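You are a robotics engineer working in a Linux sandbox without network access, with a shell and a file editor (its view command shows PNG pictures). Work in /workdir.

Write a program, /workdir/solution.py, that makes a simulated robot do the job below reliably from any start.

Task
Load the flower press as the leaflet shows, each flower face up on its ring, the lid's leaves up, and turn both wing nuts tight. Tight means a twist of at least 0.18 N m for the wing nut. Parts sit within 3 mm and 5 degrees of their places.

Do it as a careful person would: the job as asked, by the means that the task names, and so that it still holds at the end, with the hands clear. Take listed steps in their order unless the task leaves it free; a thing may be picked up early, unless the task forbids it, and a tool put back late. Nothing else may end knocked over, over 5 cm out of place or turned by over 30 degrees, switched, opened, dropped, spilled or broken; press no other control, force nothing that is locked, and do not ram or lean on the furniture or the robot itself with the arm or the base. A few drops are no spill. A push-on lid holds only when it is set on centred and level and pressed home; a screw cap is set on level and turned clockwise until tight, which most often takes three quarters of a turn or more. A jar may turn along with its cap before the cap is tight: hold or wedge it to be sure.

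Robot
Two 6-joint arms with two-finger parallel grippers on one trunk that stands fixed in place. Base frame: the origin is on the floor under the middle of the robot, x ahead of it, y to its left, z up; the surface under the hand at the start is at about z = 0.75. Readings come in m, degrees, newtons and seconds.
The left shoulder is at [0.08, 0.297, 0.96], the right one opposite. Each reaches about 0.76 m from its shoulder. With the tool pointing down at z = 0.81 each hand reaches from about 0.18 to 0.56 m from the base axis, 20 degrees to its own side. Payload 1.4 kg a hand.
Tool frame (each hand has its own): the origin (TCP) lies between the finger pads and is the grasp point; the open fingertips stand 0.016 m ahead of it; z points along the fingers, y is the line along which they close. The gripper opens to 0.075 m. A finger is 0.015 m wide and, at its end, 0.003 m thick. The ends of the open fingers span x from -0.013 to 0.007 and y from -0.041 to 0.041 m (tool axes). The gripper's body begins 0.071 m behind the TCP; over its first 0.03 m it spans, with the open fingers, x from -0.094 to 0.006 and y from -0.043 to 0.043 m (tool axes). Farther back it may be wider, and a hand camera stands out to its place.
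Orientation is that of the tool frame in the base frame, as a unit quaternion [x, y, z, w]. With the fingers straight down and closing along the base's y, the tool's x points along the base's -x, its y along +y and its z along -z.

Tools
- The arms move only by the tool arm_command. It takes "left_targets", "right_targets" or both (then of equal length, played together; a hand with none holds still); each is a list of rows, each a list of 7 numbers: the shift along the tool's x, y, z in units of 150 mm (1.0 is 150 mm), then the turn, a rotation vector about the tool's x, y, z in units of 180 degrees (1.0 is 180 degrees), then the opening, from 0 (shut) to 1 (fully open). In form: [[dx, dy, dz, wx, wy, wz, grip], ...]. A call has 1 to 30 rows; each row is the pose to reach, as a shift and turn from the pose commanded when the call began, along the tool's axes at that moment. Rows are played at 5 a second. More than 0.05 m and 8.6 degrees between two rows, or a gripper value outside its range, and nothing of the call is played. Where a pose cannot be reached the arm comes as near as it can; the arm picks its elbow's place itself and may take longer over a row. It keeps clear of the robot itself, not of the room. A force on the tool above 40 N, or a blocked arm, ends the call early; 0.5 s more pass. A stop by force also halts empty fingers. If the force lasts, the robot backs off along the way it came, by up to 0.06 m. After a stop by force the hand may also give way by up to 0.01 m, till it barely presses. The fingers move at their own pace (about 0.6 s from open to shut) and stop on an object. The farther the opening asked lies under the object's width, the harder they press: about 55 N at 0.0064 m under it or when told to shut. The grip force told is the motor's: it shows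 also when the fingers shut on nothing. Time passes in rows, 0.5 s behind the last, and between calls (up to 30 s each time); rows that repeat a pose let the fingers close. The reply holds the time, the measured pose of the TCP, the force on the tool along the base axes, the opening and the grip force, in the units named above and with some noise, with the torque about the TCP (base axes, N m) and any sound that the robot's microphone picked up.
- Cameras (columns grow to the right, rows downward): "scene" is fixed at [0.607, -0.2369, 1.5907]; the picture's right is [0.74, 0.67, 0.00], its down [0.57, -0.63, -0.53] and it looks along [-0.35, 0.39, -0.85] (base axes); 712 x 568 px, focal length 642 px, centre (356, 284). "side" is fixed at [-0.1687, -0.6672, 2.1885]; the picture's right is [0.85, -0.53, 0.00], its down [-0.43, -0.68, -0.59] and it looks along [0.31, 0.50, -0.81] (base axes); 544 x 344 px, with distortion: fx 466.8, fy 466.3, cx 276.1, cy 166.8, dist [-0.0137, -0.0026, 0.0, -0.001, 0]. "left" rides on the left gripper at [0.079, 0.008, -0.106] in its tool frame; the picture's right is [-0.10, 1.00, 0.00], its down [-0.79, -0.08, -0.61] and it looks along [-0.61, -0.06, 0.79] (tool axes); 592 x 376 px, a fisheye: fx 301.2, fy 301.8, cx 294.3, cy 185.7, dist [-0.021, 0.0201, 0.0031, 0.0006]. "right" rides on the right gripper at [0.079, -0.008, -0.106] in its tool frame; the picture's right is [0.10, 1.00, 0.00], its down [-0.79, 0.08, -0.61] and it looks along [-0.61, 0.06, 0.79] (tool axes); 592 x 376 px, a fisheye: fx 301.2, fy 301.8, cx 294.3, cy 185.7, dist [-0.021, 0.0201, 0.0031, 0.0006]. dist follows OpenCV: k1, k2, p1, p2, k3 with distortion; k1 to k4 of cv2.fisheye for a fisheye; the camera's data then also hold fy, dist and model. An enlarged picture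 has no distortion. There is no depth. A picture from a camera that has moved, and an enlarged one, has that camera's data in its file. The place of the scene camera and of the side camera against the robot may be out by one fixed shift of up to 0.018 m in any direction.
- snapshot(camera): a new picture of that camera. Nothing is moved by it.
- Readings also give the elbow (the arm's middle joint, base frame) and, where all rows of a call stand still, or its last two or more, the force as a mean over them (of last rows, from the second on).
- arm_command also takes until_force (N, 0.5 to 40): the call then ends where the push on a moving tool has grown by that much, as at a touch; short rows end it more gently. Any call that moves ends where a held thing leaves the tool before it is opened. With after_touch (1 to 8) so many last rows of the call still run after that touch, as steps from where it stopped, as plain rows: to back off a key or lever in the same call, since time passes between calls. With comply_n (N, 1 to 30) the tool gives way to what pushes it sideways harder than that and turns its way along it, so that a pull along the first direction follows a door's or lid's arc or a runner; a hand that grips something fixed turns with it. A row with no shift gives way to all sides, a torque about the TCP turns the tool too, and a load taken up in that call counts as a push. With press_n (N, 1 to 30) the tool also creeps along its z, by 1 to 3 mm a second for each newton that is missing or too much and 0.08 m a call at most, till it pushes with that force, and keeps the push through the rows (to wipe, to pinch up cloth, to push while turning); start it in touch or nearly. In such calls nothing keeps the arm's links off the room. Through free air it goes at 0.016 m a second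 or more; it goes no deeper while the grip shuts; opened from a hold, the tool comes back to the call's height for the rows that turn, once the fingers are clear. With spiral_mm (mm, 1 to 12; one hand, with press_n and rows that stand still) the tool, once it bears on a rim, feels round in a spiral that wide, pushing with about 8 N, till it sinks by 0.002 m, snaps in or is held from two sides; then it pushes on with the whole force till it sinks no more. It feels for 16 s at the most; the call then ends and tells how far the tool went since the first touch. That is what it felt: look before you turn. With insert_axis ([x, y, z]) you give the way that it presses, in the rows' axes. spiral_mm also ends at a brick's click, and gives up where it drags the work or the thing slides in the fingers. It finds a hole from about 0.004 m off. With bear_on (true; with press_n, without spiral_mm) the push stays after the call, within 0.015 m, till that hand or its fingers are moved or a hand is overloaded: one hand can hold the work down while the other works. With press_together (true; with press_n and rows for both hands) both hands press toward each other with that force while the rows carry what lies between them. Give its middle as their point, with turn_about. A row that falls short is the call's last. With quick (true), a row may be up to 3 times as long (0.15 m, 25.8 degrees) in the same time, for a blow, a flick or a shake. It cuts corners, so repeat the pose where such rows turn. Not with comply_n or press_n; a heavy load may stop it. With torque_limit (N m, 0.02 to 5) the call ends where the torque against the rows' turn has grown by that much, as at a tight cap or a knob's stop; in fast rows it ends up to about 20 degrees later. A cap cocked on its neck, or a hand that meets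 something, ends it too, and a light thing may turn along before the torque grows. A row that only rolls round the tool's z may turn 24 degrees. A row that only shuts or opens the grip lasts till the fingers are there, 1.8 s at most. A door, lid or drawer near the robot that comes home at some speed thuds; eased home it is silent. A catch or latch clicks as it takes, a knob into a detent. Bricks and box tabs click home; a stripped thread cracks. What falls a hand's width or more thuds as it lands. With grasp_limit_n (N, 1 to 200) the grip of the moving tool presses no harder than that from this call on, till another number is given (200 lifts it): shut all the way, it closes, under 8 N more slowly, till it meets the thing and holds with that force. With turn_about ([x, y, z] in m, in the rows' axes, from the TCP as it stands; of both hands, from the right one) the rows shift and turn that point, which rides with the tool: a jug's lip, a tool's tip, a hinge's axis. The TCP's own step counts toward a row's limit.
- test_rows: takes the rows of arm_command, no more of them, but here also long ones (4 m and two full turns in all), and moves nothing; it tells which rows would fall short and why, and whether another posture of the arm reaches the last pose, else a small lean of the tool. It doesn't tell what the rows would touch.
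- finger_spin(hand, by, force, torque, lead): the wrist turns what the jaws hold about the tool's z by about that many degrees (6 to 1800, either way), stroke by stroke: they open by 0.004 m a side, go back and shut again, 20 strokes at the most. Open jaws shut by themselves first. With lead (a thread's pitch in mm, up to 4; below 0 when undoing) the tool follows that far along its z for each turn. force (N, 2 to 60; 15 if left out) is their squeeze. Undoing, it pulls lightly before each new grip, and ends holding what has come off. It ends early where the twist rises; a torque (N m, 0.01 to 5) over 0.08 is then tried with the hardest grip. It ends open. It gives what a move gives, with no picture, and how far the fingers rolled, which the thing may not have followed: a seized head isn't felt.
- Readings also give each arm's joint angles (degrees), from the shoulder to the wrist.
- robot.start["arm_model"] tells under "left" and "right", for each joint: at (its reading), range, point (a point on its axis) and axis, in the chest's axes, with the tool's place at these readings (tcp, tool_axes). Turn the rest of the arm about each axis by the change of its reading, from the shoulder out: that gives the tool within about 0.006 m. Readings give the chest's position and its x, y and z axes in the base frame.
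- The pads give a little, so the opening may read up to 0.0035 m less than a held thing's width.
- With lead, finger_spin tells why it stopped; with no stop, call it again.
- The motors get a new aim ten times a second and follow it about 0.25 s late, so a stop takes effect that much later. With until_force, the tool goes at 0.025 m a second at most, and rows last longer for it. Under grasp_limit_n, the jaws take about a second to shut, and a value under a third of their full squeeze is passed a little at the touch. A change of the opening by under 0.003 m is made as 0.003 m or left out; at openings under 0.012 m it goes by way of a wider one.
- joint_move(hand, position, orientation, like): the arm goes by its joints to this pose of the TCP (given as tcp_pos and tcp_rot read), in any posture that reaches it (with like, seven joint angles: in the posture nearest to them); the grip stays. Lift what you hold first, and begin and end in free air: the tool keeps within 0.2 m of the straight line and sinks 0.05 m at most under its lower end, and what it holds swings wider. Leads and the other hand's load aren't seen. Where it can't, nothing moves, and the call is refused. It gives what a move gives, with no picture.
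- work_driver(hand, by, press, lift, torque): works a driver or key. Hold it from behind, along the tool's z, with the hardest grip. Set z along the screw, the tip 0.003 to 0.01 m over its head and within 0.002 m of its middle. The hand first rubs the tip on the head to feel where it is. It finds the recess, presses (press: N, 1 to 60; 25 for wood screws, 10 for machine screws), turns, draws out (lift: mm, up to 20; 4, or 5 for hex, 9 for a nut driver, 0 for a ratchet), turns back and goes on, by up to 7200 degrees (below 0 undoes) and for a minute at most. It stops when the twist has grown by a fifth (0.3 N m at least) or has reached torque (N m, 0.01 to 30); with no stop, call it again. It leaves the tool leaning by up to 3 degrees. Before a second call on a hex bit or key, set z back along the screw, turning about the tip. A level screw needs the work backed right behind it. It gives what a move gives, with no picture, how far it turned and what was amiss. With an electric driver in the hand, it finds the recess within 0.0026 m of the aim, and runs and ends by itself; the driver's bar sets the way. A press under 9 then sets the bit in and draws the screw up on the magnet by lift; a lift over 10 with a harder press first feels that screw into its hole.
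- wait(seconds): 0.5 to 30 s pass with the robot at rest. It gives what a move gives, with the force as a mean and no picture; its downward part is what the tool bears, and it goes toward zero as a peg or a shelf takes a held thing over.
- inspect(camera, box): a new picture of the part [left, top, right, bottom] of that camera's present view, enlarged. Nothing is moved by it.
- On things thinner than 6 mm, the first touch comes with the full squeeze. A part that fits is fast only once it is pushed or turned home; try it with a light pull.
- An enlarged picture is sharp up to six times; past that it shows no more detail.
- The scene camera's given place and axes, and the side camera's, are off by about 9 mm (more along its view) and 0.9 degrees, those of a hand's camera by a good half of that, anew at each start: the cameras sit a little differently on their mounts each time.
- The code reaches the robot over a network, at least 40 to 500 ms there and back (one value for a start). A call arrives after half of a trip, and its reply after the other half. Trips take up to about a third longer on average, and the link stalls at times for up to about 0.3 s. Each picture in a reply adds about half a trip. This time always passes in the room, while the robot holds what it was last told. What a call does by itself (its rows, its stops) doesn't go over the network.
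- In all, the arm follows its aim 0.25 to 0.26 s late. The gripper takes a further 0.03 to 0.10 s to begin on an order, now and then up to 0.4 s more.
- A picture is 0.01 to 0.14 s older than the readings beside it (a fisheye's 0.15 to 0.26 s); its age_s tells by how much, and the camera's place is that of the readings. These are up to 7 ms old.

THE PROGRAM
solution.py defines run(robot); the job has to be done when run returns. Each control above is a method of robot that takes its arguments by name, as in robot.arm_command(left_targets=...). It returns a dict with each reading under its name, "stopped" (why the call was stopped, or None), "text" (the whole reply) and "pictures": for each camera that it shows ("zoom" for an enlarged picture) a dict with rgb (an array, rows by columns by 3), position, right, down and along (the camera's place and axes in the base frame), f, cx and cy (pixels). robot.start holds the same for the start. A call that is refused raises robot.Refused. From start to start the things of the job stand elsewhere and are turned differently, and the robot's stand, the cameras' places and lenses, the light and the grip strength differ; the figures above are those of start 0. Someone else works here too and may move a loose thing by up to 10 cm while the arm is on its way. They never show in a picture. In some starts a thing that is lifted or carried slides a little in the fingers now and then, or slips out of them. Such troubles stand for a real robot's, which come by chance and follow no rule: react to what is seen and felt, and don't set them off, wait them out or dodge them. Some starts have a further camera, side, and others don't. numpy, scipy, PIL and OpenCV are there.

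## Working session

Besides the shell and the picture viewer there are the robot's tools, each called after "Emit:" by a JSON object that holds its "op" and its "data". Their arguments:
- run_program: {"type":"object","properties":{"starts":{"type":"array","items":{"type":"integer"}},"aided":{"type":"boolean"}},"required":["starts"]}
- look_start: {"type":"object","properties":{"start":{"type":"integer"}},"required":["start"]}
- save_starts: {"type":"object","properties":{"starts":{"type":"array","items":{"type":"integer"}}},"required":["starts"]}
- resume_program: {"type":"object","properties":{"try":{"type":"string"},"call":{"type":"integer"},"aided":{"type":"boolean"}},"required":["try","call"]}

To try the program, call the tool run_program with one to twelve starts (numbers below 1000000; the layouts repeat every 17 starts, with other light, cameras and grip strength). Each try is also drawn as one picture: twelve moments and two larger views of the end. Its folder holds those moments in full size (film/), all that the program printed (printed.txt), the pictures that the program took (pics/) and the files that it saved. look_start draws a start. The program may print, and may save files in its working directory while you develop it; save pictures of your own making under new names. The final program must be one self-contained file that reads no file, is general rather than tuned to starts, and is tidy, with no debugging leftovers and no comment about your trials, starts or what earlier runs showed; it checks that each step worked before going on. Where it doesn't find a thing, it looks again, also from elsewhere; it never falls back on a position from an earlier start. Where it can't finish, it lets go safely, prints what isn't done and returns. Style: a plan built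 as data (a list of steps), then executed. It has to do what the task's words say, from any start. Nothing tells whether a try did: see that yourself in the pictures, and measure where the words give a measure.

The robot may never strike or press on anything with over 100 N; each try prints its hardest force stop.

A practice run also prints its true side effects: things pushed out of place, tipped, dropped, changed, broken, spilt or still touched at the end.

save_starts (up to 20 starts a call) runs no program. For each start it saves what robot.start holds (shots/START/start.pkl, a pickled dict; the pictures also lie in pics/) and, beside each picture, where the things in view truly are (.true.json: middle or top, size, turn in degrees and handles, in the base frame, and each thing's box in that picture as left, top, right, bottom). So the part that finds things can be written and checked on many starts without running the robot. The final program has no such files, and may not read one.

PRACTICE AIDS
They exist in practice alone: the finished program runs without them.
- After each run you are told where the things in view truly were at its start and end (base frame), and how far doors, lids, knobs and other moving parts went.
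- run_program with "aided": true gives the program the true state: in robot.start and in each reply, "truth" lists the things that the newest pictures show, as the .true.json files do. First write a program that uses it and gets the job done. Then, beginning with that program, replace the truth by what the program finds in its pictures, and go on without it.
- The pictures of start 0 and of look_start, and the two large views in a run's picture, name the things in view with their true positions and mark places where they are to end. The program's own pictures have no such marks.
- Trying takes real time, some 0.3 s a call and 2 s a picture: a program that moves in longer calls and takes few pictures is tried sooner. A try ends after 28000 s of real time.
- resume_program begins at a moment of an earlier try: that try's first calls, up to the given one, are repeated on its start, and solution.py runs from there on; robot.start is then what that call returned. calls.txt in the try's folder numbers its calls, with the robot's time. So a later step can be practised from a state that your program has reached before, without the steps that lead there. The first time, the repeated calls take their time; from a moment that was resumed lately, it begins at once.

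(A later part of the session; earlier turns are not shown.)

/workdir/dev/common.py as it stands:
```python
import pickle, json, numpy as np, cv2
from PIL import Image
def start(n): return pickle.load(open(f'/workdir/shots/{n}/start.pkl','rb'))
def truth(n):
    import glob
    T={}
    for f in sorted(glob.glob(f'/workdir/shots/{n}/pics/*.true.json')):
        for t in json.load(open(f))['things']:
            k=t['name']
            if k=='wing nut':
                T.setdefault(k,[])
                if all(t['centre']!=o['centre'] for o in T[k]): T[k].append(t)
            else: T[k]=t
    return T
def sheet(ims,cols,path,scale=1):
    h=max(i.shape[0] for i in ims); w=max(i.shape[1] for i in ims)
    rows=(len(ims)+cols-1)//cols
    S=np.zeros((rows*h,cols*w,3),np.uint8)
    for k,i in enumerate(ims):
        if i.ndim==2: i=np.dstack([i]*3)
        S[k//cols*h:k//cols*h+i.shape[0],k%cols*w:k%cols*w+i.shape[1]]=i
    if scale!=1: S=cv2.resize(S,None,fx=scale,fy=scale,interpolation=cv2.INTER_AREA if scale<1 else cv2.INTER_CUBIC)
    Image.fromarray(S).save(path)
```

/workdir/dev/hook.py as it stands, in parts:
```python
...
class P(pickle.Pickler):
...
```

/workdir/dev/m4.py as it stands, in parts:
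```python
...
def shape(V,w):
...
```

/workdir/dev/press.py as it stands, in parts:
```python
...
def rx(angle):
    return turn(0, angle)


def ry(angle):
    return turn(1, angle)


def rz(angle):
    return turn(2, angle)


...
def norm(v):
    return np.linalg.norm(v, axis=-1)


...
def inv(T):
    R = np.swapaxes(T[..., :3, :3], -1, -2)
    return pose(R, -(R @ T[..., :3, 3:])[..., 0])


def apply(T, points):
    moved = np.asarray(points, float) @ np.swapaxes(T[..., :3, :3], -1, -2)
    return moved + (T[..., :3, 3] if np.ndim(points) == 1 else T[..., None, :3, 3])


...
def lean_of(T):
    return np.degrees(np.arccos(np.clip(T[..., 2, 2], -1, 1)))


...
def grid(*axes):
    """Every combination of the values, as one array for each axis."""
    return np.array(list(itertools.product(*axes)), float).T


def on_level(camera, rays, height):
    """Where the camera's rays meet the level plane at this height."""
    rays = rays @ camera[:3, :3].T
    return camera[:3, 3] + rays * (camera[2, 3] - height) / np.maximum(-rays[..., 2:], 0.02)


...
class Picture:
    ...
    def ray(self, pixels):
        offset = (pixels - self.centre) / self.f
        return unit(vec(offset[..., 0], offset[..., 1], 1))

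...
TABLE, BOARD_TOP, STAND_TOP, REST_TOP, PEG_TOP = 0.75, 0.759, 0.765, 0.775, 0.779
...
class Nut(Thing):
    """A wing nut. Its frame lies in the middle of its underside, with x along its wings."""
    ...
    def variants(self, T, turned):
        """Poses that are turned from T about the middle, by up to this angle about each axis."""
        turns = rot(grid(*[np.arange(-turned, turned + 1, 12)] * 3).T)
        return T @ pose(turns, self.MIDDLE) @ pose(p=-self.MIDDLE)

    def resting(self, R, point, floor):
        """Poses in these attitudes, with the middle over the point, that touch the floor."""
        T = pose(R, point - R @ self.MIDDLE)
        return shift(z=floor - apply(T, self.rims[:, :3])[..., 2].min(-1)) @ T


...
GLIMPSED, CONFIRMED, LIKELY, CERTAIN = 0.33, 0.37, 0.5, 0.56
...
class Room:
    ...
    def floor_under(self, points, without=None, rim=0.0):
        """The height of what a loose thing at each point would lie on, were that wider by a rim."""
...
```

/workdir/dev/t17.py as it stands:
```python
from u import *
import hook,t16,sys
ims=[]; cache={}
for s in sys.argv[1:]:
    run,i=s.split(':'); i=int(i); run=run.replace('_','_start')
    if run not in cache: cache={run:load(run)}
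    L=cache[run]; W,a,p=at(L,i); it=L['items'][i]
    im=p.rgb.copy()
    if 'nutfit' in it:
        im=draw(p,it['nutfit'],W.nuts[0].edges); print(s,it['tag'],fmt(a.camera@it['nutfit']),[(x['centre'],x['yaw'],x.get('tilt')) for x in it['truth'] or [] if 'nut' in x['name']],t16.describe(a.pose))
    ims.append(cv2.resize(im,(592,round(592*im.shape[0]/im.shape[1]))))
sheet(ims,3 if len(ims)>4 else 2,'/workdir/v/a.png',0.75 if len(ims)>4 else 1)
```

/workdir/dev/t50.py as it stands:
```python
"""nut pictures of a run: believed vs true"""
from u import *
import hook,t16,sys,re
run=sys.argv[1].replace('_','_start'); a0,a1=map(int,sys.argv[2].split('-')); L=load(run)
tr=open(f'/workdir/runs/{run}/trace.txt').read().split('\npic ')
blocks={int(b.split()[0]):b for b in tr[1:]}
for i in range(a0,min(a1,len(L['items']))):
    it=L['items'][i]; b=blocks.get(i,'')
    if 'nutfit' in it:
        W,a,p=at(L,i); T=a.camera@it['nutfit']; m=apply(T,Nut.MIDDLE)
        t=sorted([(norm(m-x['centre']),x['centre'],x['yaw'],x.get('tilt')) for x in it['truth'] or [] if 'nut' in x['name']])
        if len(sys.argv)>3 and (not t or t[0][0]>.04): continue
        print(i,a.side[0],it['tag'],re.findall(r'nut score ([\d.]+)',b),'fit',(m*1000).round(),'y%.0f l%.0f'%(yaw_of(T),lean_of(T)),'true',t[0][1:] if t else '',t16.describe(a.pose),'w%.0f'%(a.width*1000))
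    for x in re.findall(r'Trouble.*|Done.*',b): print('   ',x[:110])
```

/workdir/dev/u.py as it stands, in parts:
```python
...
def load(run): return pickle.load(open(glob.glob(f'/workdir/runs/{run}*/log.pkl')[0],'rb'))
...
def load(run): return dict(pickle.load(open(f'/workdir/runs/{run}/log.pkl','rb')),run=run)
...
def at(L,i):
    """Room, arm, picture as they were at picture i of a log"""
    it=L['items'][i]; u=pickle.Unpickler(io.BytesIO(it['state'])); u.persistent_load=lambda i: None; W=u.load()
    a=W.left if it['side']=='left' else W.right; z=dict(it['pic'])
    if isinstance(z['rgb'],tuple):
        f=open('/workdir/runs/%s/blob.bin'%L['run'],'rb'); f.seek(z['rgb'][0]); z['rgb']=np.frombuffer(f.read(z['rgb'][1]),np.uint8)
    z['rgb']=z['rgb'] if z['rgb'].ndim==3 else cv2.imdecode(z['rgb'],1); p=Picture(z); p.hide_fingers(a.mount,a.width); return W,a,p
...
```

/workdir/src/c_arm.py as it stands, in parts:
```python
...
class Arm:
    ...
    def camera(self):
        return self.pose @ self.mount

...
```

```bash
cd /workdir/dev && python t50.py 040_100 0-400 2>&1 | cut -c1-220 | head -90; rm -f trace.txt blob.bin
```

```text
6 l spot_nut ['0.70'] fit [439.  79. 765.] y32 l112 true ([0.438, 0.079, 0.764], 32.0, 112) h 60 t -12 r 0 [478. 120. 836.] w75
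7 r spot_nut ['0.40', '0.37'] fit [ 270. -161.  755.] y-143 l146 true ([0.438, 0.079, 0.764], 32.0, 112) h 0 t -12 r -0 [ 339. -164.  829.] w75
8 r spot_nut ['0.28'] fit [ 286. -155.  778.] y102 l150 true ([0.438, 0.079, 0.764], 32.0, 112) h 15 t 12 r 10 [ 306. -169.  850.] w75
9 l spot_nut ['0.27'] fit [251. 123. 762.] y-69 l141 true ([0.438, 0.079, 0.764], 32.0, 112) h 0 t -12 r -0 [306. 119. 836.] w75
10 l spot_nut ['0.26'] fit [479. 172. 789.] y102 l149 true ([0.438, 0.079, 0.764], 32.0, 112) h 60 t -12 r 0 [512. 206. 832.] w75
12 r spot_nut ['0.33', '0.32'] fit [ 267. -125.  752.] y-0 l88 true ([0.438, 0.079, 0.764], 32.0, 112) h 45 t -12 r 0 [309. -73. 833.] w75
13 r spot_nut ['0.31'] fit [ 283. -110.  780.] y112 l137 true ([0.438, 0.079, 0.764], 32.0, 112) h 60 t 12 r -10 [268. -86. 849.] w75
14 r spot_nut ['0.30'] fit [ 278. -217.  763.] y4 l93 true ([0.593, -0.239, 0.759], 13.0, 141) h 60 t -12 r 0 [ 313. -179.  833.] w75
15 r spot_nut ['0.33'] fit [267. -81. 766.] y-103 l140 true ([0.438, 0.079, 0.764], 32.0, 112) h 60 t -12 r 0 [297. -26. 830.] w75
17 l spot_nut ['0.27'] fit [234. 222. 754.] y128 l103 true ([0.438, 0.079, 0.764], 32.0, 112) h -45 t -12 r -0 [273. 184. 835.] w75
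18 r spot_nut ['0.35', '0.36'] fit [ 273. -187.  756.] y-143 l146 true ([0.438, 0.079, 0.764], 32.0, 112) h -0 t -12 r 0 [ 348. -191.  829.] w75
19 r spot_nut ['0.32'] fit [ 273. -192.  753.] y176 l150 true ([0.438, 0.079, 0.764], 32.0, 112) h 15 t 12 r 9 [ 317. -199.  850.] w75
20 l spot_nut ['0.31'] fit [255.  36. 758.] y-82 l91 true ([0.438, 0.079, 0.764], 32.0, 112) h 0 t -12 r -0 [301.  12. 834.] w75
22 l spot_nut ['0.26'] fit [244. 169. 757.] y-43 l153 true ([0.438, 0.079, 0.764], 32.0, 112) h -45 t -12 r -0 [285. 127. 834.] w75
23 l spot_nut ['0.28'] fit [256. 106. 767.] y93 l139 true ([0.438, 0.079, 0.764], 32.0, 112) h -45 t -12 r -0 [291.  69. 835.] w75
24 r spot_nut ['0.31'] fit [ 589. -243.  761.] y12 l146 true ([0.593, -0.239, 0.759], 13.0, 141) h -90 t -12 r 10 [ 582. -314.  834.] w75
26 l spot_nut ['0.25'] fit [231. 288. 764.] y-163 l142 true ([0.438, 0.079, 0.764], 32.0, 112) h -45 t -12 r -0 [272. 254. 837.] w75
27 r spot_nut ['0.22'] fit [ 551. -244.  765.] y80 l143 true ([0.593, -0.239, 0.759], 13.0, 141) h -90 t -12 r 0 [ 548. -308.  830.] w75
28 r spot_nut ['0.34', '0.34'] fit [261. -28. 755.] y-85 l90 true ([0.438, 0.079, 0.764], 32.0, 112) h -75 t -12 r -0 [291. -80. 834.] w75
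29 r spot_nut ['0.28'] fit [279. -35. 774.] y103 l149 true ([0.438, 0.079, 0.764], 32.0, 112) h -30 t 0 r 20 [297. -65. 839.] w75
31 r spot_nut ['0.19'] fit [ 646. -204.  761.] y94 l5 true ([0.593, -0.239, 0.759], 13.0, 141) h 120 t -12 r -10 [ 610. -160.  829.] w75
32 r spot_nut ['0.15'] fit [ 690. -243.  758.] y80 l161 true ([0.593, -0.239, 0.759], 13.0, 141) h 120 t -12 r -19 [ 627. -210.  822.] w75
33 l spot_nut ['0.20'] fit [581. 479. 762.] y-178 l87 true ([0.438, 0.079, 0.764], 32.0, 112) h -75 t -12 r 10 [579. 415. 832.] w75
35 r spot_nut ['0.23'] fit [ 317. -243.  777.] y21 l142 true ([0.593, -0.239, 0.759], 13.0, 141) h -0 t -12 r 0 [ 371. -232.  832.] w75
36 l spot_nut ['0.21'] fit [235. 383. 761.] y95 l2 true ([0.438, 0.079, 0.764], 32.0, 112) h -0 t -12 r -0 [283. 374. 836.] w75
37 l spot_nut ['0.25'] fit [258. 105. 752.] y93 l5 true ([0.438, 0.079, 0.764], 32.0, 112) h 0 t -12 r 0 [322.  73. 834.] w75
39 l spot_nut ['0.16'] fit [628. 166. 763.] y46 l112 true ([0.438, 0.079, 0.764], 32.0, 112) h -120 t -12 r 10 [580. 153. 830.] w75
40 r spot_nut ['0.27'] fit [ 619. -226.  773.] y4 l4 true ([0.593, -0.239, 0.759], 13.0, 141) h -105 t -12 r 10 [ 617. -277.  831.] w75
41 l spot_nut ['0.35', '0.40'] fit [613. 546. 760.] y-160 l176 true ([0.438, 0.079, 0.764], 32.0, 112) h -90 t -12 r 10 [571. 484. 832.] w75
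42 l spot_nut ['0.45', '0.44'] fit [594. 541. 757.] y99 l145 true ([0.438, 0.079, 0.764], 32.0, 112) h -90 t 0 r 10 [570. 498. 839.] w75
44 l spot_nut ['0.28'] fit [170. 231. 762.] y11 l142 true ([0.438, 0.079, 0.764], 32.0, 112) h -15 t -12 r -0 [228. 222. 835.] w75
45 l spot_nut ['0.27'] fit [176. 295. 762.] y-163 l146 true ([0.438, 0.079, 0.764], 32.0, 112) h -15 t -12 r -0 [237. 282. 834.] w75
46 l spot_nut ['0.27'] fit [709. 450. 763.] y68 l154 true ([0.438, 0.079, 0.764], 32.0, 112) h -105 t -25 r 9 [644. 395. 847.] w75
48 r spot_nut ['0.28'] fit [ 584. -239.  764.] y-111 l144 true ([0.593, -0.239, 0.759], 13.0, 141) h -105 t -12 r 0 [ 559. -298.  829.] w75
49 r spot_nut ['0.21'] fit [ 490. -353.  771.] y107 l150 true ([0.593, -0.239, 0.759], 13.0, 141) h -105 t -12 r -0 [ 470. -399.  829.] w75
50 r spot_nut ['0.10'] fit [ 658. -262.  762.] y130 l144 true ([0.593, -0.239, 0.759], 13.0, 141) h -105 t -12 r 9 [ 625. -323.  826.] w75
52 l spot_nut ['0.28'] fit [261.  53. 765.] y-79 l145 true ([0.438, 0.079, 0.764], 32.0, 112) h 45 t -12 r 0 [310.  72. 833.] w75
53 l spot_nut ['0.30'] fit [709. 497. 759.] y79 l150 true ([0.438, 0.079, 0.764], 32.0, 112) h -90 t -12 r 19 [644. 440. 853.] w75
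54 l spot_nut ['0.25'] fit [699. 417. 755.] y-81 l113 true ([0.438, 0.079, 0.764], 32.0, 112) h -105 t 0 r 20 [642. 388. 832.] w75
57 l spot_nut ['0.23'] fit [236. 318. 757.] y-148 l148 true ([0.438, 0.079, 0.764], 32.0, 112) h 30 t -12 r 0 [294. 354. 835.] w75
59 r spot_nut ['0.19'] fit [ 536. -253.  757.] y75 l147 true ([0.593, -0.239, 0.759], 13.0, 141) h -90 t -12 r -0 [ 531. -330.  830.] w75
60 r spot_nut ['0.24'] fit [ 496. -240.  755.] y5 l3 true ([0.593, -0.239, 0.759], 13.0, 141) h -90 t -12 r -0 [ 502. -309.  832.] w75
61 r spot_nut ['0.09'] fit [ 523. -297.  765.] y-110 l144 true ([0.593, -0.239, 0.759], 13.0, 141) h -90 t -12 r 0 [ 537. -358.  831.] w75
    Trouble (find all the parts): the wing nut is nowhere to be seen. [14 min]
71 l spot_nut ['0.38', '0.40'] fit [635. 573. 769.] y136 l121 true ([0.438, 0.079, 0.764], 32.0, 112) h -75 t -25 r 18 [596. 499. 842.] w75
72 l spot_nut ['0.41', '0.44'] fit [642. 566. 770.] y82 l159 true ([0.438, 0.079, 0.764], 32.0, 112) h -75 t -25 r 18 [593. 499. 837.] w75
73 l spot_nut ['0.40', '0.42'] fit [613. 543. 771.] y17 l173 true ([0.438, 0.079, 0.764], 32.0, 112) h -90 t -12 r 10 [574. 505. 830.] w75
74 l spot_nut ['0.41', '0.44'] fit [593. 549. 767.] y168 l145 true ([0.438, 0.079, 0.764], 32.0, 112) h -90 t -12 r 10 [576. 505. 837.] w75
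76 r spot_nut ['0.31'] fit [222. -90. 763.] y-72 l144 true ([0.438, 0.079, 0.764], 32.0, 112) h 45 t -12 r 0 [269. -49. 832.] w75
77 r spot_nut ['0.31'] fit [229. -57. 758.] y-70 l142 true ([0.438, 0.079, 0.764], 32.0, 112) h -0 t -12 r 0 [302. -46. 831.] w75
86 r spot_nut ['0.35', '0.38'] fit [ 266. -143.  754.] y-124 l164 true ([0.438, 0.079, 0.764], 32.0, 112) h -30 t -12 r -0 [ 338. -171.  831.] w75
87 r spot_nut ['0.22'] fit [ 286. -152.  763.] y-82 l115 true ([0.438, 0.079, 0.764], 32.0, 112) h -30 t 0 r 20 [ 310. -190.  839.] w75
92 r spot_nut ['0.11'] fit [ 541. -347.  771.] y-109 l145 true ([0.593, -0.239, 0.759], 13.0, 141) h -105 t -12 r 0 [ 539. -398.  833.] w75
    Trouble (find all the parts): the wing nut is nowhere to be seen. [19 min]
106 l spot_nut ['0.25'] fit [237. 204. 752.] y124 l108 true ([0.438, 0.079, 0.764], 32.0, 112) h -45 t -12 r -0 [279. 162. 836.] w75
109 r spot_nut ['0.68'] fit [ 595. -239.  760.] y13 l140 true ([0.593, -0.239, 0.759], 13.0, 141) h -90 t -12 r 10 [ 591. -293.  832.] w75
    Done: find all the parts. [21 min]
    Done: set the press within reach of both hands. [21 min]
    Done: find the front of the press. [22 min]
    Done: put on the white pad, rings up. [23 min]
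    Done: lay the pink flower on its ring. [23 min]
    Done: lay the yellow flower on its ring. [24 min]
    Done: lay the purple flower on its ring. [25 min]
    Done: check all three flowers. [25 min]
    Done: put on the green pad. [26 min]
    Done: put on the lid, leaves up. [27 min]
145 r confirm ['0.66'] fit [440.  81. 763.] y32 l112 true ([0.438, 0.079, 0.764], 32.0, 112) h -60 t -31 r 0 [442.  74. 805.] w48
146 r see_load ['0.60'] fit [442.  81. 773.] y32 l108 true ([0.439, 0.079, 0.774], 32.0, 108) h -60 t -31 r -0 [445.  77. 787.] w33
147 l spot_nut ['0.70'] fit [460.  57. 768.] y63 l5 true ([0.461, 0.057, 0.769], 64.0, 0) h 60 t -12 r -0 [504.  91. 836.] w68
    Done: stand the left wing nut up. [28 min]
148 r confirm ['0.57'] fit [ 597. -239.  759.] y13 l140 true ([0.593, -0.239, 0.758], 13.0, 141) h -70 t 45 r 0 [ 596. -236.  795.] w48
149 r see_load ['0.65'] fit [ 595. -238.  771.] y14 l141 true ([0.592, -0.239, 0.77], 14.0, 141) h -70 t 46 r -0 [ 594. -237.  778.] w33
150 r spot_nut ['0.72'] fit [496. -64. 764.] y23 l101 true ([0.493, -0.065, 0.764], 23.0, 101) h -75 t -12 r -0 [ 518. -121.  828.] w45
151 r confirm ['0.68'] fit [495. -64. 763.] y23 l101 true ([0.493, -0.065, 0.764], 23.0, 101) h -65 t -25 r 0 [498. -67. 802.] w48
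152 r see_load ['0.60'] fit [495. -65. 776.] y23 l101 true ([0.493, -0.065, 0.776], 23.0, 101) h -65 t -26 r -1 [496. -69. 788.] w33
153 r spot_nut ['0.66'] fit [448. -53. 771.] y142 l0 true ([0.449, -0.054, 0.769], 142.0, 0) h 120 t -12 r -0 [415.   0. 831.] w45
    Done: stand the right wing nut up. [30 min]
154 l confirm ['0.62'] fit [460.  57. 770.] y63 l0 true ([0.461, 0.057, 0.769], 64.0, 0) h -27 t 0 r -0 [462.  60. 809.] w48
155 l see_load ['0.59'] fit [465.  54. 790.] y64 l2 true ([0.463, 0.053, 0.789], 63.0, 2) h -26 t 1 r -0 [466.  54. 804.] w33
158 l see_load ['0.66'] fit [337.  81. 842.] y161 l0 true ([0.337, 0.08, 0.843], 162.0, 0) h 72 t -0 r 1 [338.  82. 856.] w33
159 l see_load ['0.61'] fit [337.  82. 815.] y162 l0 true ([0.336, 0.081, 0.817], 162.0, 0) h 72 t -0 r 1 [337.  82. 829.] w33
160 l see_on_stud ['0.69'] fit [337.  83. 817.] y-63 l1 true ([0.336, 0.081, 0.816], -63.0, 0) h -74 t 0 r 0 [337.  81. 825.] w50
161 l see_on_stud ['0.66'] fit [337.  82. 815.] y-142 l0 true ([0.336, 0.081, 0.816], -143.0, 0) h 22 t 0 r 0 [337.  82. 826.] w50
162 l see_on_stud ['0.72'] fit [338.  83. 815.] y35 l0 true ([0.336, 0.081, 0.815], 34.0, 0) h 21 t 0 r 0 [338.  82. 825.] w50
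163 l see_on_stud ['0.69'] fit [338.  82. 814.] y-146 l0 true ([0.336, 0.081, 0.815], -146.0, 0) h 22 t 0 r 0 [338.  84. 825.] w50
164 l see_on_stud ['0.70'] fit [338.  83. 814.] y36 l1 true ([0.336, 0.081, 0.814], 36.0, 0) h 22 t 0 r 0 [337.  84. 824.] w50
165 l see_on_stud ['0.70'] fit [338.  83. 814.] y-145 l0 true ([0.336, 0.081, 0.814], -145.0, 0) h 22 t 0 r 0 [338.  83. 823.] w50
166 l see_on_stud ['0.70'] fit [338.  82. 813.] y35 l0 true ([0.336, 0.081, 0.813], 34.0, 0) h 22 t 0 r 0 [338.  83. 823.] w50
167 l see_on_stud ['0.72'] fit [338.  82. 812.] y-145 l0 true ([0.336, 0.081, 0.813], -145.0, 0) h 22 t 0 r -0 [338.  82. 822.] w50
168 l see_on_stud ['0.72'] fit [337.  83. 812.] y36 l0 true ([0.336, 0.081, 0.812], 36.0, 0) h 22 t 0 r 0 [338.  82. 822.] w50
```

```bash
cd /workdir && cat src/c_arm.py
```

```text
# ----------------------------------------------------------------------------------------- arms

FULL_OPENING, HOVER = 0.075, 0.028
PLAY = [0.5 * MM] * 3 + [0.13] * 3
FRICTION = np.array([0.15, 0.36, 0.2, 0.2, 0.24, 0.2])
GENTLE, MODERATE, FIRM = 6, 25, 200
WIDE_VIEW, PICTURE_AGE = [90, 0, 500, 250], 0.3
FISHEYE_F, FISHEYE_CENTRE, FISHEYE_SIZE = 301.5, np.array([294, 186]), np.array([592, 376])


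def hand_points(opening):
    """Points on the hand and the wrist, in the tool frame."""
    rim = MM * np.array([[6, 25, -55], [6, 8, -12], [6, 3, 15.5], [-6, 3, 15.5], [-20, 4, 0.5],
                         [-50, 8, -34.5], [-100, 12, -52.5], [-40, 25, -55]])
    outer = np.vstack([np.linspace(a, b, int(norm(b - a) / 0.005) + 2)
                       for a, b in zip(rim, np.roll(rim, -1, 0))])
    finger = np.vstack([outer, outer * [1, 0, 1]]) + [0, opening / 2, 0]
    body = grid(np.linspace(-100, 6, 6), np.linspace(-55, 55, 6), (-55, -110)).T
    camera = grid((45, 92, 104), (-25, 0, 25), (-110, -131))[:, 2:].T
    camera = camera[(camera[:, 0] < 100) | (camera[:, 2] < -120)]
    wrist = grid((-125, -60, 0), (-45, 0, 45), (-150, -195, -240)).T
    return np.vstack([finger, finger * [1, -1, 1], MM * np.vstack([body, camera, wrist])])


def between(A, B, count):
    return nudged(A, np.linspace(0, 1, count)[:, None] * gap(A, B))


def paced(path, stride, swing):
    """Rows along a path that start and end gently, at most this stride and swing apart."""
    steps = gap(path[:-1], path[1:])
    effort = np.maximum(norm(steps[:, :3]) / stride, norm(steps[:, 3:]) / swing) + 1e-9
    count = int(np.ceil(effort.sum() + min(2.0, 0.5 * effort.sum())))
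    pace = np.minimum(1, np.minimum(np.arange(1, count + 1), np.arange(count, 0, -1)) / 3)
    at = np.interp(np.cumsum(pace) / pace.sum() * effort.sum(), np.r_[0, np.cumsum(effort)],
                   np.arange(len(path)))
    index = np.minimum(at.astype(int), len(steps) - 1)
    return nudged(path[index], (at - index)[:, None] * steps[index])


class Arm:
    """One arm. Poses given to it and told by it are true ones, as far as the belief knows."""

    def __init__(self, robot, belief, side):
        self.robot, self.belief, self.side = robot, belief, side
        self.sign = 1 if side == "left" else -1
        axis = robot.start["arm_model"][side]["point"][0]
        self.shoulder = pose(p=np.add(robot.start["chest position"], [axis[0], axis[1], 0]))
        errors = belief.add([0, 0.7, 0.7, 0, 0, 0, 0, 0, 0, 0, -1.3],
                            [0.5, 0.5, 0.5, 4.5, 1.2, 3.5, 0.018, 0.008, 0.006, 0.4, 0.4])
        self.play = belief.add(0, PLAY)
        self.slot = np.r_[errors, self.play]
        along = unit(vec(-0.6091, -0.0597 * self.sign, 0.7908))
        down = unit(np.cross(along, vec(-0.0973 * self.sign, 0.9952, 0)))
        self.told_mount = pose(np.column_stack([np.cross(down, along), down, along]),
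                               [0.0796, 0.008 * self.sign, -0.1061])
        self.mount = self.told_mount
        self.reading = self.shoulder @ hand((0.33, 0, -0.06))
        belief.update(self.slot, lambda errors: gap(self.reading, self.true_pose(errors))[..., :3],
                      spread_of(*[2.5 * MM] * 3))
        self.note(robot.start)
        self.command, self.command_weight = self.reading, 1.0
        self.opening, self.shyness, self.stirred = FULL_OPENING, 0.0, False
        self.held, self.hold, self.held_width = None, None, 0.0
        self.nut, self.astride = None, None

    def note(self, reply):
        turned = Rotation.from_quat(reply[self.side + "_tcp_rot"]).as_matrix()
        self.reading = pose(turned, reply[self.side + "_tcp_pos"])
        self.width = reply[self.side + "_grip_width"]

    def foot(self, errors):
        return self.shoulder @ twist(np.concatenate([errors[..., 6:11], 0 * errors[..., :1]], -1))

    def true_pose(self, errors):
        q = inverse(inv(self.shoulder) @ self.reading)
        return self.foot(errors) @ forward(q + errors[..., :6] + droop(q)) @ twist(errors[..., 11:])

    @property
    def pose(self):
        return self.true_pose(self.belief.x[self.slot])

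    @property
    def camera(self):
        return self.pose @ self.mount

    def joints(self, T):
        """The joint readings at which the tool truly is at T."""
        errors = self.belief.x[self.slot]
        q = inverse(inv(self.foot(errors)) @ T @ inv(twist(errors[11:]))) - errors[:6]
        return q - droop(q)

    def margins(self, T):
        """How many degrees each joint is from its limit. The true elbow may be the straighter."""
        q = self.joints(T)
        margins = np.minimum(q - JOINT_RANGE[0], JOINT_RANGE[1] - q)
        elbow = inverse(inv(self.shoulder) @ T)[..., 2]
        margins[..., 2] = np.minimum(margins[..., 2], elbow - JOINT_RANGE[0, 2])
        return margins

    def slack(self, T):
        """The least of the margins; below 0, T is out of reach."""
        return self.margins(T).min(-1)

    def blocks(self):
        """Middles and sizes of boxes that hold the hand, in the tool frame."""
        width = self.width / MM
        return MM * np.array([[[-7, 0, -5], [26, 16 + width, 42]],
                              [[-30, 0, -40], [72, 50 + width, 30]],
                              [[-47, 0, -82], [106, 110, 56]], [[52, 0, -120], [104, 50, 34]],
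                              [[-62, 0, -190], [125, 90, 160]]])

    def send(self, commands, **options):
        """Plays command poses, as many calls as it takes. Returns why it was stopped, if it was."""
        grip = float(np.clip(self.opening / FULL_OPENING, 0, 1))
        while len(commands):
            rows = untwist(inv(self.command) @ commands[:30])
            for before, turned in zip(rows[:, 3:], rows[1:, 3:]):
                if norm(turned - before) > 180:
                    turned -= 360 * unit(turned)
            targets = [[*row[:3] / 0.15, *row[3:] / 180, grip] for row in rows]
            reply = self.robot.arm_command(**{self.side + "_targets": np.array(targets).tolist()},
                                           **options)
            self.note(reply)
            self.command, commands = commands[len(rows) - 1], commands[len(rows):]
            short, self.stirred = "out of reach" in reply["text"], True
            if reply["stopped"] or short:
                self.command, self.command_weight = self.reading, 0.3
            left = "left the tool" in (reply["stopped"] or "")
            if self.held and (left or self.width < 0.4 * self.held_width):
                thing, self.held = self.held, None
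                thing.lose(self.pose @ self.hold)
                self.grip(self.held_width)
                raise Setback(f"the {thing.name} has slipped out of the fingers")
            if short:
                self.shyness = min(self.shyness + 0.005 * ("body" in reply["text"]), 0.015)
                raise Setback(f"the {self.side} arm has fallen short of a pose")
            if reply["stopped"]:
                return reply["stopped"]
        return None

    def follow(self, rows, **options):
        """Moves through true poses. Each joint is aimed ahead of its place by its friction."""
        now, aimed = inverse(inv(self.shoulder) @ np.array([self.reading, self.command]))
        lead = np.clip(aimed - now, -2.5 * FRICTION, 2.5 * FRICTION)
        joints, commands = self.joints(rows), []
        for q, step in zip(joints, np.diff(joints, axis=0, prepend=[now])):
            way = np.sign(step)
            lead = lead + way * np.clip(FRICTION - way * lead, 0, 3 * abs(step))
            commands.append(self.shoulder @ forward(q + lead))
        return self.send(np.array(commands), **options)

    def learn(self, T):
        """Corrects the commanded pose, which is never told, by the miss of a free move to T."""
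        self.command_weight = min(self.command_weight + 1, 8)
        self.command = nudged(self.command, gap(T, self.pose) / self.command_weight)

    def sweep(self, path):
        """A long move through free air."""
        rows = paced(path, *((0.04, 7.0) if self.held else (0.065, 14.0)))
        stopped = self.follow(np.concatenate([rows, rows[-1:], rows[-1:]]), quick=not self.held)
        if stopped:
            raise Setback(f"the {self.side} arm was stopped on its way: {stopped}")
        self.learn(path[-1])

    def slide(self, T, stride=0.01, **options):
        """A short straight move."""
        rows = paced(between(self.pose, T, 6), stride, 4.0)
        return self.follow(rows if len(rows) > 4 else between(self.pose, T, 5)[1:], **options)

    def settle(self, T, across=MM, upright=2 * MM):
        """Goes to T, and again while the joints' sticking leaves the tool too far from it."""
        for attempt in range(9):
            miss, bound = gap(self.pose, T), 1 + attempt / 8
            if (norm(miss[:2]) < across * bound and abs(miss[2]) < upright * bound
                    and norm(miss[3:]) < (0.25 + 0.2 * across / MM) * bound):
                break
            self.slide(T, 0.004)
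            self.learn(T)

    def stir(self, T, radius):
        """Circles twice round T, so that what is pressed on there finds its way in."""
        share = np.arange(1, 25) / 24
        radii = radius * np.minimum(1, 4 * np.minimum(share, 1 - share))
        self.follow(pose(p=radii[:, None] * rz(720 * share)[:, 0]) @ T)

    def grip(self, opening, force=None):
        self.opening = opening
        self.send(np.array([self.command] * 2), **({"grasp_limit_n": force} if force else {}))

    def lift(self, height):
        self.slide(shift(z=height) @ self.pose)

    def grasp(self, thing, force):
        """Closes the fingers on a thing that lies between them."""
        opening = self.opening
        self.grip(0, force)
        thing.lose()
        if not thing.fits(self.width):
            self.grip(opening)
            raise Setback(f"the fingers have missed the {thing.name}")
        self.held, self.hold, self.held_width = thing, inv(self.pose) @ thing.last_seen, self.width
        self.hold[1, 3] -= apply(self.hold, thing.blocks()[0][0])[1]

    def open_round(self, gap_a_side):
        """Opens the fingers round the load."""
        thing, self.held = self.held, None
        thing.put(self.pose @ self.hold, FLAT)
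        self.grip(min(FULL_OPENING, self.width + 2 * gap_a_side))

    def release(self):
        self.open_round(0.006)
        self.lift(HOVER + 0.01)

    def back_off(self):
        """Lets go of what the fingers steady or turn, and draws them back from it."""
        if self.astride:
            self.astride = None
            self.grip(FULL_OPENING)
            self.slide(self.pose @ shift(z=-0.05))

    def picture(self, around=None, radius=None):
        """The wide view, or a closer one of the ball of this radius around a point."""
        box = WIDE_VIEW
        if around is not None:
            point = apply(inv(self.camera), around)
            middle = FISHEYE_CENTRE + FISHEYE_F * np.arccos(unit(point)[2]) * unit(point[:2])
            half = np.clip(FISHEYE_F * np.arctan(radius / norm(point)), 50, 180)
            middle = np.clip(middle, half, FISHEYE_SIZE - half)
            box = np.r_[middle - half, middle + half].astype(int).tolist()
        if self.stirred:
            time.sleep(PICTURE_AGE)
        self.stirred = False
        picture = Picture(self.robot.inspect(camera=self.side, box=box)["pictures"]["zoom"])
        self.belief.reset(self.play, 0, PLAY)
        picture.hide_fingers(self.mount, self.width)
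        return picture

    def hide_load(self, picture):
        if self.held:
            picture.hide(apply(inv(self.mount) @ self.hold, self.held.points()), rim=6)

    def find_mount(self, picture):
        """Finds where the camera sits on the hand, from the outline of the fingers."""
        picture.hidden[:], edges = 0, finger_edges(self.width)
        guess = picture.search(lambda eye: edges, inv(self.told_mount)[None], 0.6 * MM, 0.02)[1][0]
        fit = Fit(picture, lambda eye: edges, guess, spread_of(*[0.005] * 3, *[0.23] * 3),
                  (20, 12, 8, 5, 3, 2))
        if fit.match > 0.87:
            self.mount = inv(fit.pose)
        picture.hide_fingers(self.mount, self.width)
```

```bash
cd /workdir && cat dev/hook.py dev/full.py dev/u.py
```

```text
"""development logging: keeps every picture with the state of the Room at that moment"""
import press,pickle,sys,io,os
from press import *
np.set_printoptions(suppress=True,linewidth=200,precision=2)
LIMIT=[time.time()+105*60]; ITEMS=[]; ROOM=[None]; K=np.repeat([1000,1],3); TRACE=open('trace.txt','w'); BLOB=open('blob.bin','wb')
def trace(*a): print(*a,file=TRACE,flush=True)
class Count:
    def __init__(s,r): s.r=r; s.n=0; s.start=r.start; s.Refused=r.Refused; s.clock=0; s.last=None; s.truth=r.start.get('truth')
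    def __getattr__(s,k):
        f=getattr(s.r,k)
        def call(**kw):
            if time.time()>LIMIT[0]: raise TimeoutError('wall time')
            s.n+=1; r=f(**kw); s.clock=r.get('clock',s.clock); s.last=r
            if r.get('truth'): s.truth=r['truth']
            if r.get('stopped'): trace('   call',s.n,'STOP',r['stopped'])
            if 'out of reach' in r['text']: trace('   call',s.n,'SHORT',r['text'][:600])
            for l in r['text'].split('\n'):
                if 'sound' in l or 'hear' in l: trace('   call',s.n,l)
            return r
        return call
class P(pickle.Pickler):
    def persistent_id(s,o): return 'robot' if isinstance(o,Count) else None
def freeze(W):
    b=io.BytesIO(); P(b).dump(W); return b.getvalue()
def thaw(data,robot):
    u=pickle.Unpickler(io.BytesIO(data)); u.persistent_load=lambda i: robot; return u.load()
_pic=Arm.picture
def picture(s,*a,**k):
    r0=s.reading; p=_pic(s,*a,**k); r=s.robot.last; W=ROOM[0]; p.index=len(ITEMS); tag=sys._getframe(1).f_code.co_name
    z=dict(r['pictures']['zoom']); data=cv2.imencode('.png',z['rgb'],[cv2.IMWRITE_PNG_COMPRESSION,1])[1].tobytes(); z['rgb']=(BLOB.tell(),len(data)); BLOB.write(data); BLOB.flush()
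    ITEMS.append(dict(side=s.side,pic=z,tag=tag,state=freeze(W),truth=r.get('truth'),call=s.robot.n))
    trace('pic',p.index,'call',s.robot.n,'t',s.robot.clock,s.side,tag,sys._getframe(2).f_code.co_name)
    return p
Arm.picture=picture
_fit=Fit.__init__
def fit(s,picture,model,guess,*a,**k):
    _fit(s,picture,model,guess,*a,**k)
    if not isinstance(getattr(model,'__self__',None),Nut): pass
    if 0: trace('   fit',getattr(getattr(model,'__self__',None),'name','?'),'match %.2f marked %.2f seen %.2f'%(s.match,s.marked,s.seen),untwist(inv(guess)@s.pose)*K)
Fit.__init__=fit
_up=Belief.update
def update(s,*a,**k):
    r=_up(s,*a,**k); trace('   surprise %.1f'%s.surprise,'' if r else 'REJECTED'); return r
Belief.update=update
_init=Room.__init__
def init(s,robot): ROOM[0]=s; _init(s,robot)
Room.__init__=init
_settle=Arm.settle; _slide=Arm.slide
def settle(s,T,*a,**k):
    s.log=[]; r=_settle(s,T,*a,**k)
    trace('   settle',a[:1],[np.round(gap(p,T)[:3]*1000,1).tolist() for p in s.log],gap(s.pose,T)[3:],'F',s.force); s.log=[]; return r
def slide(s,*a,**k):
    r=_slide(s,*a,**k); s.__dict__.setdefault('log',[]).append(s.pose); return r
Arm.settle=settle; Arm.slide=slide
MARKS={}
def mark(name):
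    W=ROOM[0]; MARKS[name]=(W.robot.n,freeze(W)); print('MARK',name,'call',W.robot.n,'t',W.robot.clock); trace('MARK',name,'call',W.robot.n)
def restore(run,name,robot):
    n,data=pickle.load(open(f'/workdir/runs/{run}/marks.pkl','rb'))[name]; robot.n=n; W=ROOM[0]=thaw(data,robot)
    for a in W.arms: a.__dict__.setdefault('shyness',0); a.__dict__.setdefault('stirred',False); a.__dict__.setdefault('astride',W.base if a.__dict__.get('steadying') else None)
    W.base.__dict__.setdefault('filled',set()); return W
def save(robot=None):
    pickle.dump(dict(items=ITEMS),open('log.pkl','wb')); pickle.dump(MARKS,open('marks.pkl','wb'))
def fmt(T): return '%s yaw %.1f lean %.1f'%(np.round(T[:3,3]*1000,1),yaw_of(T),lean_of(T))
def tr(name): return [(x['centre'],x['yaw'],x.get('tilt')) for x in (ROOM[0].robot.truth or []) if name in x['name']]

_rfit=Room.fit; _mn=Room.match_nut
def rfit(s,arm,picture,thing,*a,**k):
    f=_rfit(s,arm,picture,thing,*a,**k); trace('   fit',thing.name,'match %.2f marked %.2f seen %.2f'%(f.match,f.marked,f.seen),untwist(inv(inv(arm.camera)@thing.pose)@f.pose)*K); return f
def mn(s,picture,nut,groups,reach):
    f,sc=_mn(s,picture,nut,groups,reach); g=groups[0][0]; trace('   nut score %.2f match %.2f seen %.2f'%(sc,f.match,f.seen),untwist(inv(g[len(g)//2])@f.pose)*K if len(groups)==1 else ''); picture.nutfit=f.pose
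    if hasattr(picture,'index'): ITEMS[picture.index]['nutfit']=f.pose
    return f,sc
Room.fit=rfit; Room.match_nut=mn
_sl=Room.see_load
def sl(s,arm,*a,**k):
    h=arm.hold; _sl(s,arm,*a,**k); trace('   load',arm.held.name,'w %.1f'%(arm.width*1000),untwist(inv(h)@arm.hold)*K)
Room.see_load=sl
def attempt(W,f,*a):
    for i in range(3):
        try: return f(W,*a)
        except Setback as e:
            print('SETBACK',e,'call',W.robot.n); trace('SETBACK',e)
            for arm in W.arms:
                if arm.held: W.set_down(arm)
    raise RuntimeError

_note=Arm.note
def note(s,r): _note(s,r); s.force=np.array(r[s.side+'_contact_force']); s.torque=np.array(r[s.side+'_ft_torque'])
Arm.note=note
"""runs the plan with a mark after every step; UNTIL = first step not to run; FROM = (run, mark) to resume"""
from hook import *
import press,builtins,traceback
REPORT=open('report.txt','w')
def say(*a): builtins.print(*a,file=REPORT,flush=True); trace(*a)
T0=time.time()
def shout(*a):
    e=sys.exc_info()[1]
    if e is not None and not isinstance(e,Setback): say(traceback.format_exc())
    if isinstance(e,TimeoutError): raise SystemExit
    say('t %.0f c %d'%(ROOM[0].robot.clock,ROOM[0].robot.n),*a,'[%.0f min]'%((time.time()-T0)/60))
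press.print=shout
_see=press.see_on_stud
def see(W,a):
    g=_see(W,a); say('      off %.0f'%g,fmt(inv(W.base.pose)@a.nut.pose),[(x[0][2],x[1]) for x in tr('nut') if x[0][2]>.8],[(x[0][2],x[2]) for x in tr('lid')]); return g
press.see_on_stud=see
_wind=press.wind
def wind(a,*k,**o):
    w=a.width; r=_wind(a,*k,**o); say('      t %.0f wind %s %.0f w %.1f %.1f f %.0f'%(a.robot.clock,a.side[0],k[2],w*1000,a.width*1000,a.robot.last[a.side+'_gripper_force']),a.torque,a.force,(a.robot.last['stopped'] or '')[:70]); return r
press.wind=wind
_ring=press.see_on_ring
def ring(W,a,f):
    seat=_ring(W,a,f); m=apply(inv(seat),f.pose[:3,3])[:2]*1000; w=tr('white blot'); t=tr(f.name.split()[0]); b=tr('press base'); true=''
    if w and t and b: true=(apply(inv(pose(rz(b[0][1]),w[0][0])),t[0][0])[:2]*1000-[RING*1000*(W.flowers.index(f)-1),0]).round(1)
    say('      ring',f.name[:4],a.side[0],'seen',m.round(1),'true',true,'seat vs base',(apply(inv(seat_of(W,f)),seat[:3,3])*1000).round(1),'tips %.1f'%((apply(a.pose,fingertips(a.width))[:,2].min()-seat[2,3])*1000+4),'view',(unit(apply(inv(seat),a.camera[:3,3]))[:2]).round(2)); return seat
press.see_on_ring=ring
def flowers(W):
    b=tr('press base')
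    if not b: return
    B=pose(rz(b[0][1]),b[0][0]); out=[]
    for n in ('pink','yellow','purple','white blot'):
        out+=['%s %s t%s'%(n,(apply(inv(B),x[0])*1000).round(1),x[2]) for x in tr(n)]
    say('      TRUE',*out,'| yaw',b[0][1],round(yaw_of(W.base.pose)))
def go(robot,until=99,source=None,afresh=None):
    robot=Count(robot); i=0
    if source: W=restore(source[0],source[1],robot); i=source[1]
    else: W=Room(robot)
    plan=make_plan(W); t0=time.process_time()
    try:
        while i<min(until,len(plan)):
            if i==afresh: carry_out(W,'afresh',start_afresh)
            if not carry_out(W,*plan[i]): say('GAVE UP',plan[i][0]); break
            if plan[i][1] is check_flowers: flowers(W)
            if plan[i][1] is stand_nut: say('      nuts',[fmt(n.pose) if n.known else None for n in W.nuts],tr('nut'))
            i+=1; MARKS[i]=(robot.n,freeze(W)); save(); trace('MARK',i,'call',robot.n)
        print('steps',i,'cpu %.0f'%(time.process_time()-t0))
    except BaseException: say(traceback.format_exc()); raise
    finally: save()
import glob,pickle,common
from press import *
from common import sheet
np.set_printoptions(suppress=True,linewidth=200,precision=2)
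def load(run): return pickle.load(open(glob.glob(f'/workdir/runs/{run}*/log.pkl')[0],'rb'))
def draw(pic,X,model,im=None,s=1,col=(255,0,0)):
    if im is None: im=cv2.resize(pic.rgb,None,fx=s,fy=s,interpolation=cv2.INTER_CUBIC)
    E=model(inv(X)[:3,3]); Q=apply(X,E[:,:3]); uv=(pic.pixel(Q[Q[:,2]>.01])+.5)*s-.5
    for u in uv:
        if np.abs(u).max()<5000: cv2.circle(im,tuple(np.round(u*16).astype(int).tolist()),14,col,-1,cv2.LINE_AA,4)
    return im
def fmt(T): return '%s yaw %.1f lean %.1f'%(np.round(T[:3,3]*1000,1),yaw_of(T),lean_of(T))
class Replay:
    class Refused(Exception): pass
    def __init__(s,log): s.start=log['start']
    def inspect(s,camera,box): return dict(pictures=dict(zoom=s.next))
def replay(run):
    log=load(run); r=Replay(log); W=Room(r)
    def pics():
        for it in log['items']:
            a=W.left if it['side']=='left' else W.right; r.next=it['pic']; a.width=it['width']; p=a.picture()
            if a.mount is a.told_mount: p.fm=a.find_mount(p)
            yield a,p
    return W,pics()
SURVEY=['009_start%d'%n for n in (1,2,7,8,11,12,13,15)]
def load(run): return dict(pickle.load(open(f'/workdir/runs/{run}/log.pkl','rb')),run=run)
def true_things(n):
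    """poses (top centre) in the board's frame"""
    T=common.truth(n%17); g=np.array(T['green blotting pad']['centre']); p=np.array(T['purple aster']['centre'])
    d=g-p; yaw=np.degrees(np.arctan2(d[1],d[0])-np.arctan2(.505,-.015)); B=pose(rz(yaw),[*(g-rz(yaw)@[.005,.235,0])[:2],.759]); out={}
    for k,z in (('press base',.775),('white blotting pad',.780),('green blotting pad',.780),('press lid',.787),('pink cosmos',.783),('yellow daisy',.783),('purple aster',.783)):
        out[k]=inv(B)@pose(rz(T[k]['yaw']),[*T[k]['centre'][:2],z])
    for i,t in enumerate(T['wing nut']):
        R=rz(t['yaw'])@rx(t['tilt']); out['nut%d'%i]=inv(B)@pose(R,np.array(t['centre'])-R@[0,0,.0098])
    return out
import io
def at(L,i):
    """Room, arm, picture as they were at picture i of a log"""
    it=L['items'][i]; u=pickle.Unpickler(io.BytesIO(it['state'])); u.persistent_load=lambda i: None; W=u.load()
    a=W.left if it['side']=='left' else W.right; z=dict(it['pic'])
    if isinstance(z['rgb'],tuple):
        f=open('/workdir/runs/%s/blob.bin'%L['run'],'rb'); f.seek(z['rgb'][0]); z['rgb']=np.frombuffer(f.read(z['rgb'][1]),np.uint8)
    z['rgb']=z['rgb'] if z['rgb'].ndim==3 else cv2.imdecode(z['rgb'],1); p=Picture(z); p.hide_fingers(a.mount,a.width); return W,a,p
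def save(im,s=1): sheet([im],1,'/workdir/v/a.png',s)
```

```bash
cd /workdir/dev && python t17.py 040_100:24 040_100:27 040_100:40 040_100:48 040_100:109 040_100:7 2>&1 | cut -c1-220; rm -f trace.txt blob.bin
```

```text
040_100:24 spot_nut [ 583.6 -241.3  769.2] yaw 12.4 lean 146.1 [([0.593, -0.239, 0.759], 13.0, 141), ([0.438, 0.079, 0.764], 32.0, 112)] h -90 t -12 r 10 [ 582. -314.  834.]
040_100:27 spot_nut [ 547.3 -239.5  772.5] yaw 79.7 lean 143.3 [([0.593, -0.239, 0.759], 13.0, 141), ([0.438, 0.079, 0.764], 32.0, 112)] h -90 t -12 r 0 [ 548. -308.  830.]
040_100:40 spot_nut [ 619.  -226.4  763.2] yaw 4.1 lean 3.6 [([0.593, -0.239, 0.759], 13.0, 141), ([0.438, 0.079, 0.764], 32.0, 112)] h -105 t -12 r 10 [ 617. -277.  831.]
040_100:48 spot_nut [ 585.3 -244.6  771.6] yaw -111.2 lean 144.4 [([0.593, -0.239, 0.759], 13.0, 141), ([0.438, 0.079, 0.764], 32.0, 112)] h -105 t -12 r 0 [ 559. -298.  829.]
040_100:109 spot_nut [ 594.  -232.7  767.1] yaw 13.1 lean 140.4 [([0.593, -0.239, 0.759], 13.0, 141), ([0.438, 0.079, 0.764], 32.0, 112)] h -90 t -12 r 10 [ 591. -293.  832.]
040_100:7 spot_nut [ 274.9 -159.2  763.2] yaw -142.6 lean 145.7 [([0.593, -0.239, 0.759], 13.0, 141), ([0.438, 0.079, 0.764], 32.0, 112)] h 0 t -12 r -0 [ 339. -164.  829.]
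```

View /workdir/v/a.png

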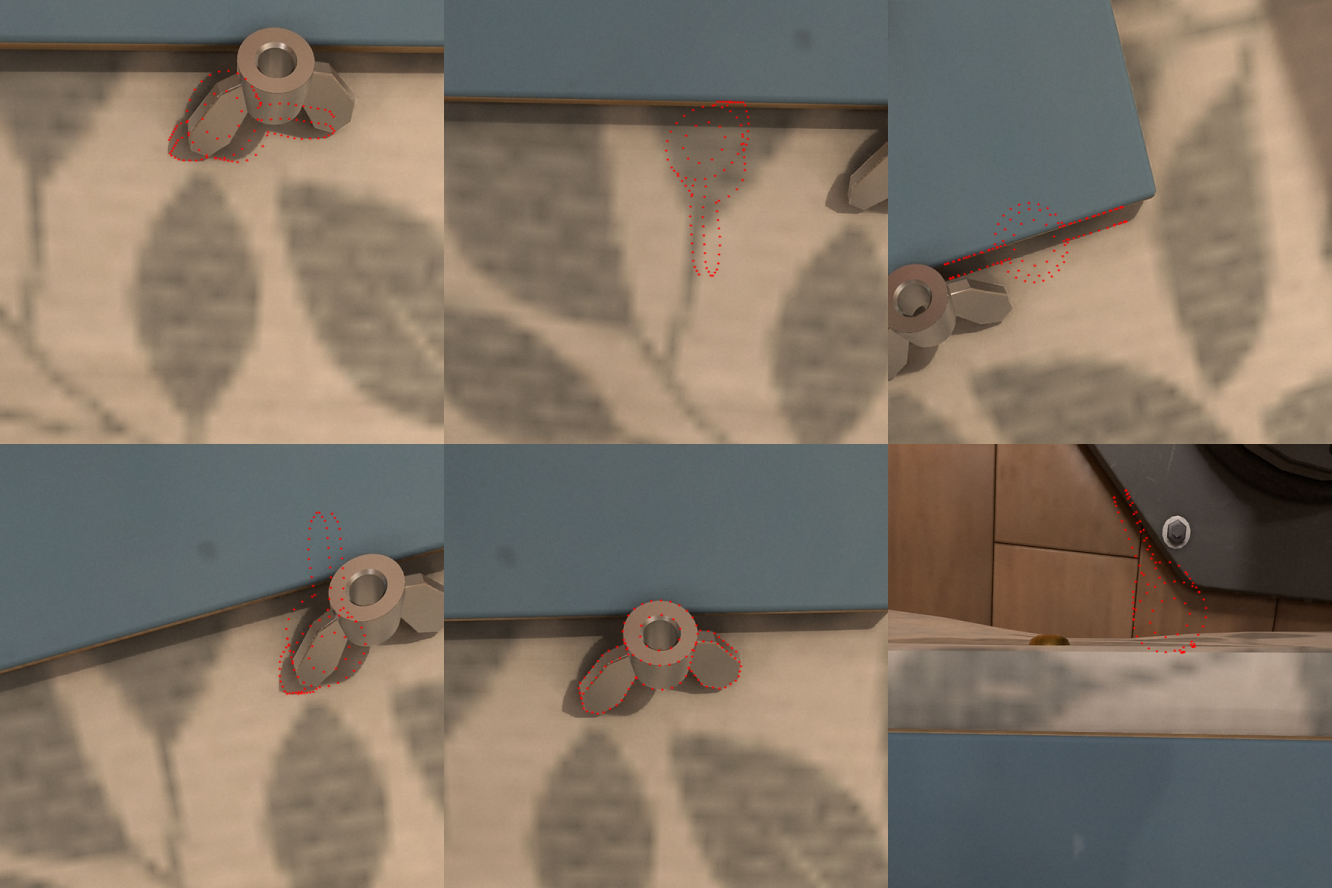

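```bash
cd /workdir/dev && nproc && cat > t51.py <<'E'
"""spot_nut with different reaches on logged pictures"""
from u import *
import hook,sys,os,multiprocessing as mp
cv2.setNumThreads(1)
def job(run):
    L=load(run); out=[]
    for i,it in enumerate(L['items']):
        if it['tag']!='spot_nut': continue
        W,a,p=at(L,i); h,w=p.rgb.shape[:2]
        point=on_level(a.camera,p.ray(np.array([w/2,h/2])),BOARD_TOP+.002)
        t=sorted([(norm((point-x['centre'])[:2]),x['centre'],x['yaw'],x.get('tilt')) for x in it['truth'] or [] if 'nut' in x['name']])
        d=t[0][0] if t else 1
        if d>.034 and i%3: continue
        nut=W.nuts[0]; floor=W.floor_under(point)
        yaws, tilts, rolls = grid(range(0, 360, 10), (90, 120, 140, 160), range(-30, 31, 15))
        attitudes = ((rz(np.arange(0, 360, 6)) @ rx(Nut.LYING), 2), (rz(np.arange(0, 180, 6)), 3),(rz(yaws) @ ry(rolls) @ rx(tilts), 6))
        groups = [(inv(a.camera) @ nut.resting(R, point, floor), count) for R, count in attitudes]
        row=[]
        for reach in (0.018,0.028):
            t0=time.process_time()
            fit,score=hook._mn(W,p,nut,groups,reach)
            if GLIMPSED < score < CERTAIN + 0.04:
                again = hook._mn(W,p, nut, [(nut.variants(fit.pose, 24), 6)], 0.006)
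                fit, score = max((fit, score), again, key=lambda found: found[1])
            T=a.camera@fit.pose; e=norm((apply(T,Nut.MIDDLE)-t[0][1])[:2]) if t else 1
            row+=[score,e*1000,lean_of(T)-(t[0][3] if t else 0),time.process_time()-t0]
        out.append((run,i,d*1000,*row))
    return out
if __name__=='__main__':
    runs=sorted(os.path.basename(x) for r in sys.argv[1:] for x in glob.glob(f'/workdir/runs/{r}_start*'))
    with mp.Pool(min(8,os.cpu_count())) as P: rows=sum(P.map(job,runs,1),[])
    pickle.dump(rows,open('/tmp/t51.pkl','wb'))
    for r in rows:
        if abs(r[3]-r[7])>.04 and max(r[3],r[7])>.42: print(r[0],r[1],'d%.0f | %.2f e%.0f l%.0f %.1fs| %.2f e%.0f l%.0f %.1fs'%r[2:])
    A=np.array([r[2:] for r in rows]); pos=A[:,0]<34; neg=A[:,0]>55
    for k in (1,5): print('found',(A[pos,k]>.5).sum(),'of',pos.sum(),'neg max',np.sort(A[neg,k])[-6:].round(2),'of',neg.sum(),'time',A[:,k+3].mean())
E
time OMP_NUM_THREADS=1 OPENBLAS_NUM_THREADS=1 python t51.py 040; rm -f trace.txt blob.bin
```

```text
2
Still running in the background as job /tmp/bash_jobs.1000/bd31213a8952 (pid 11828).
```

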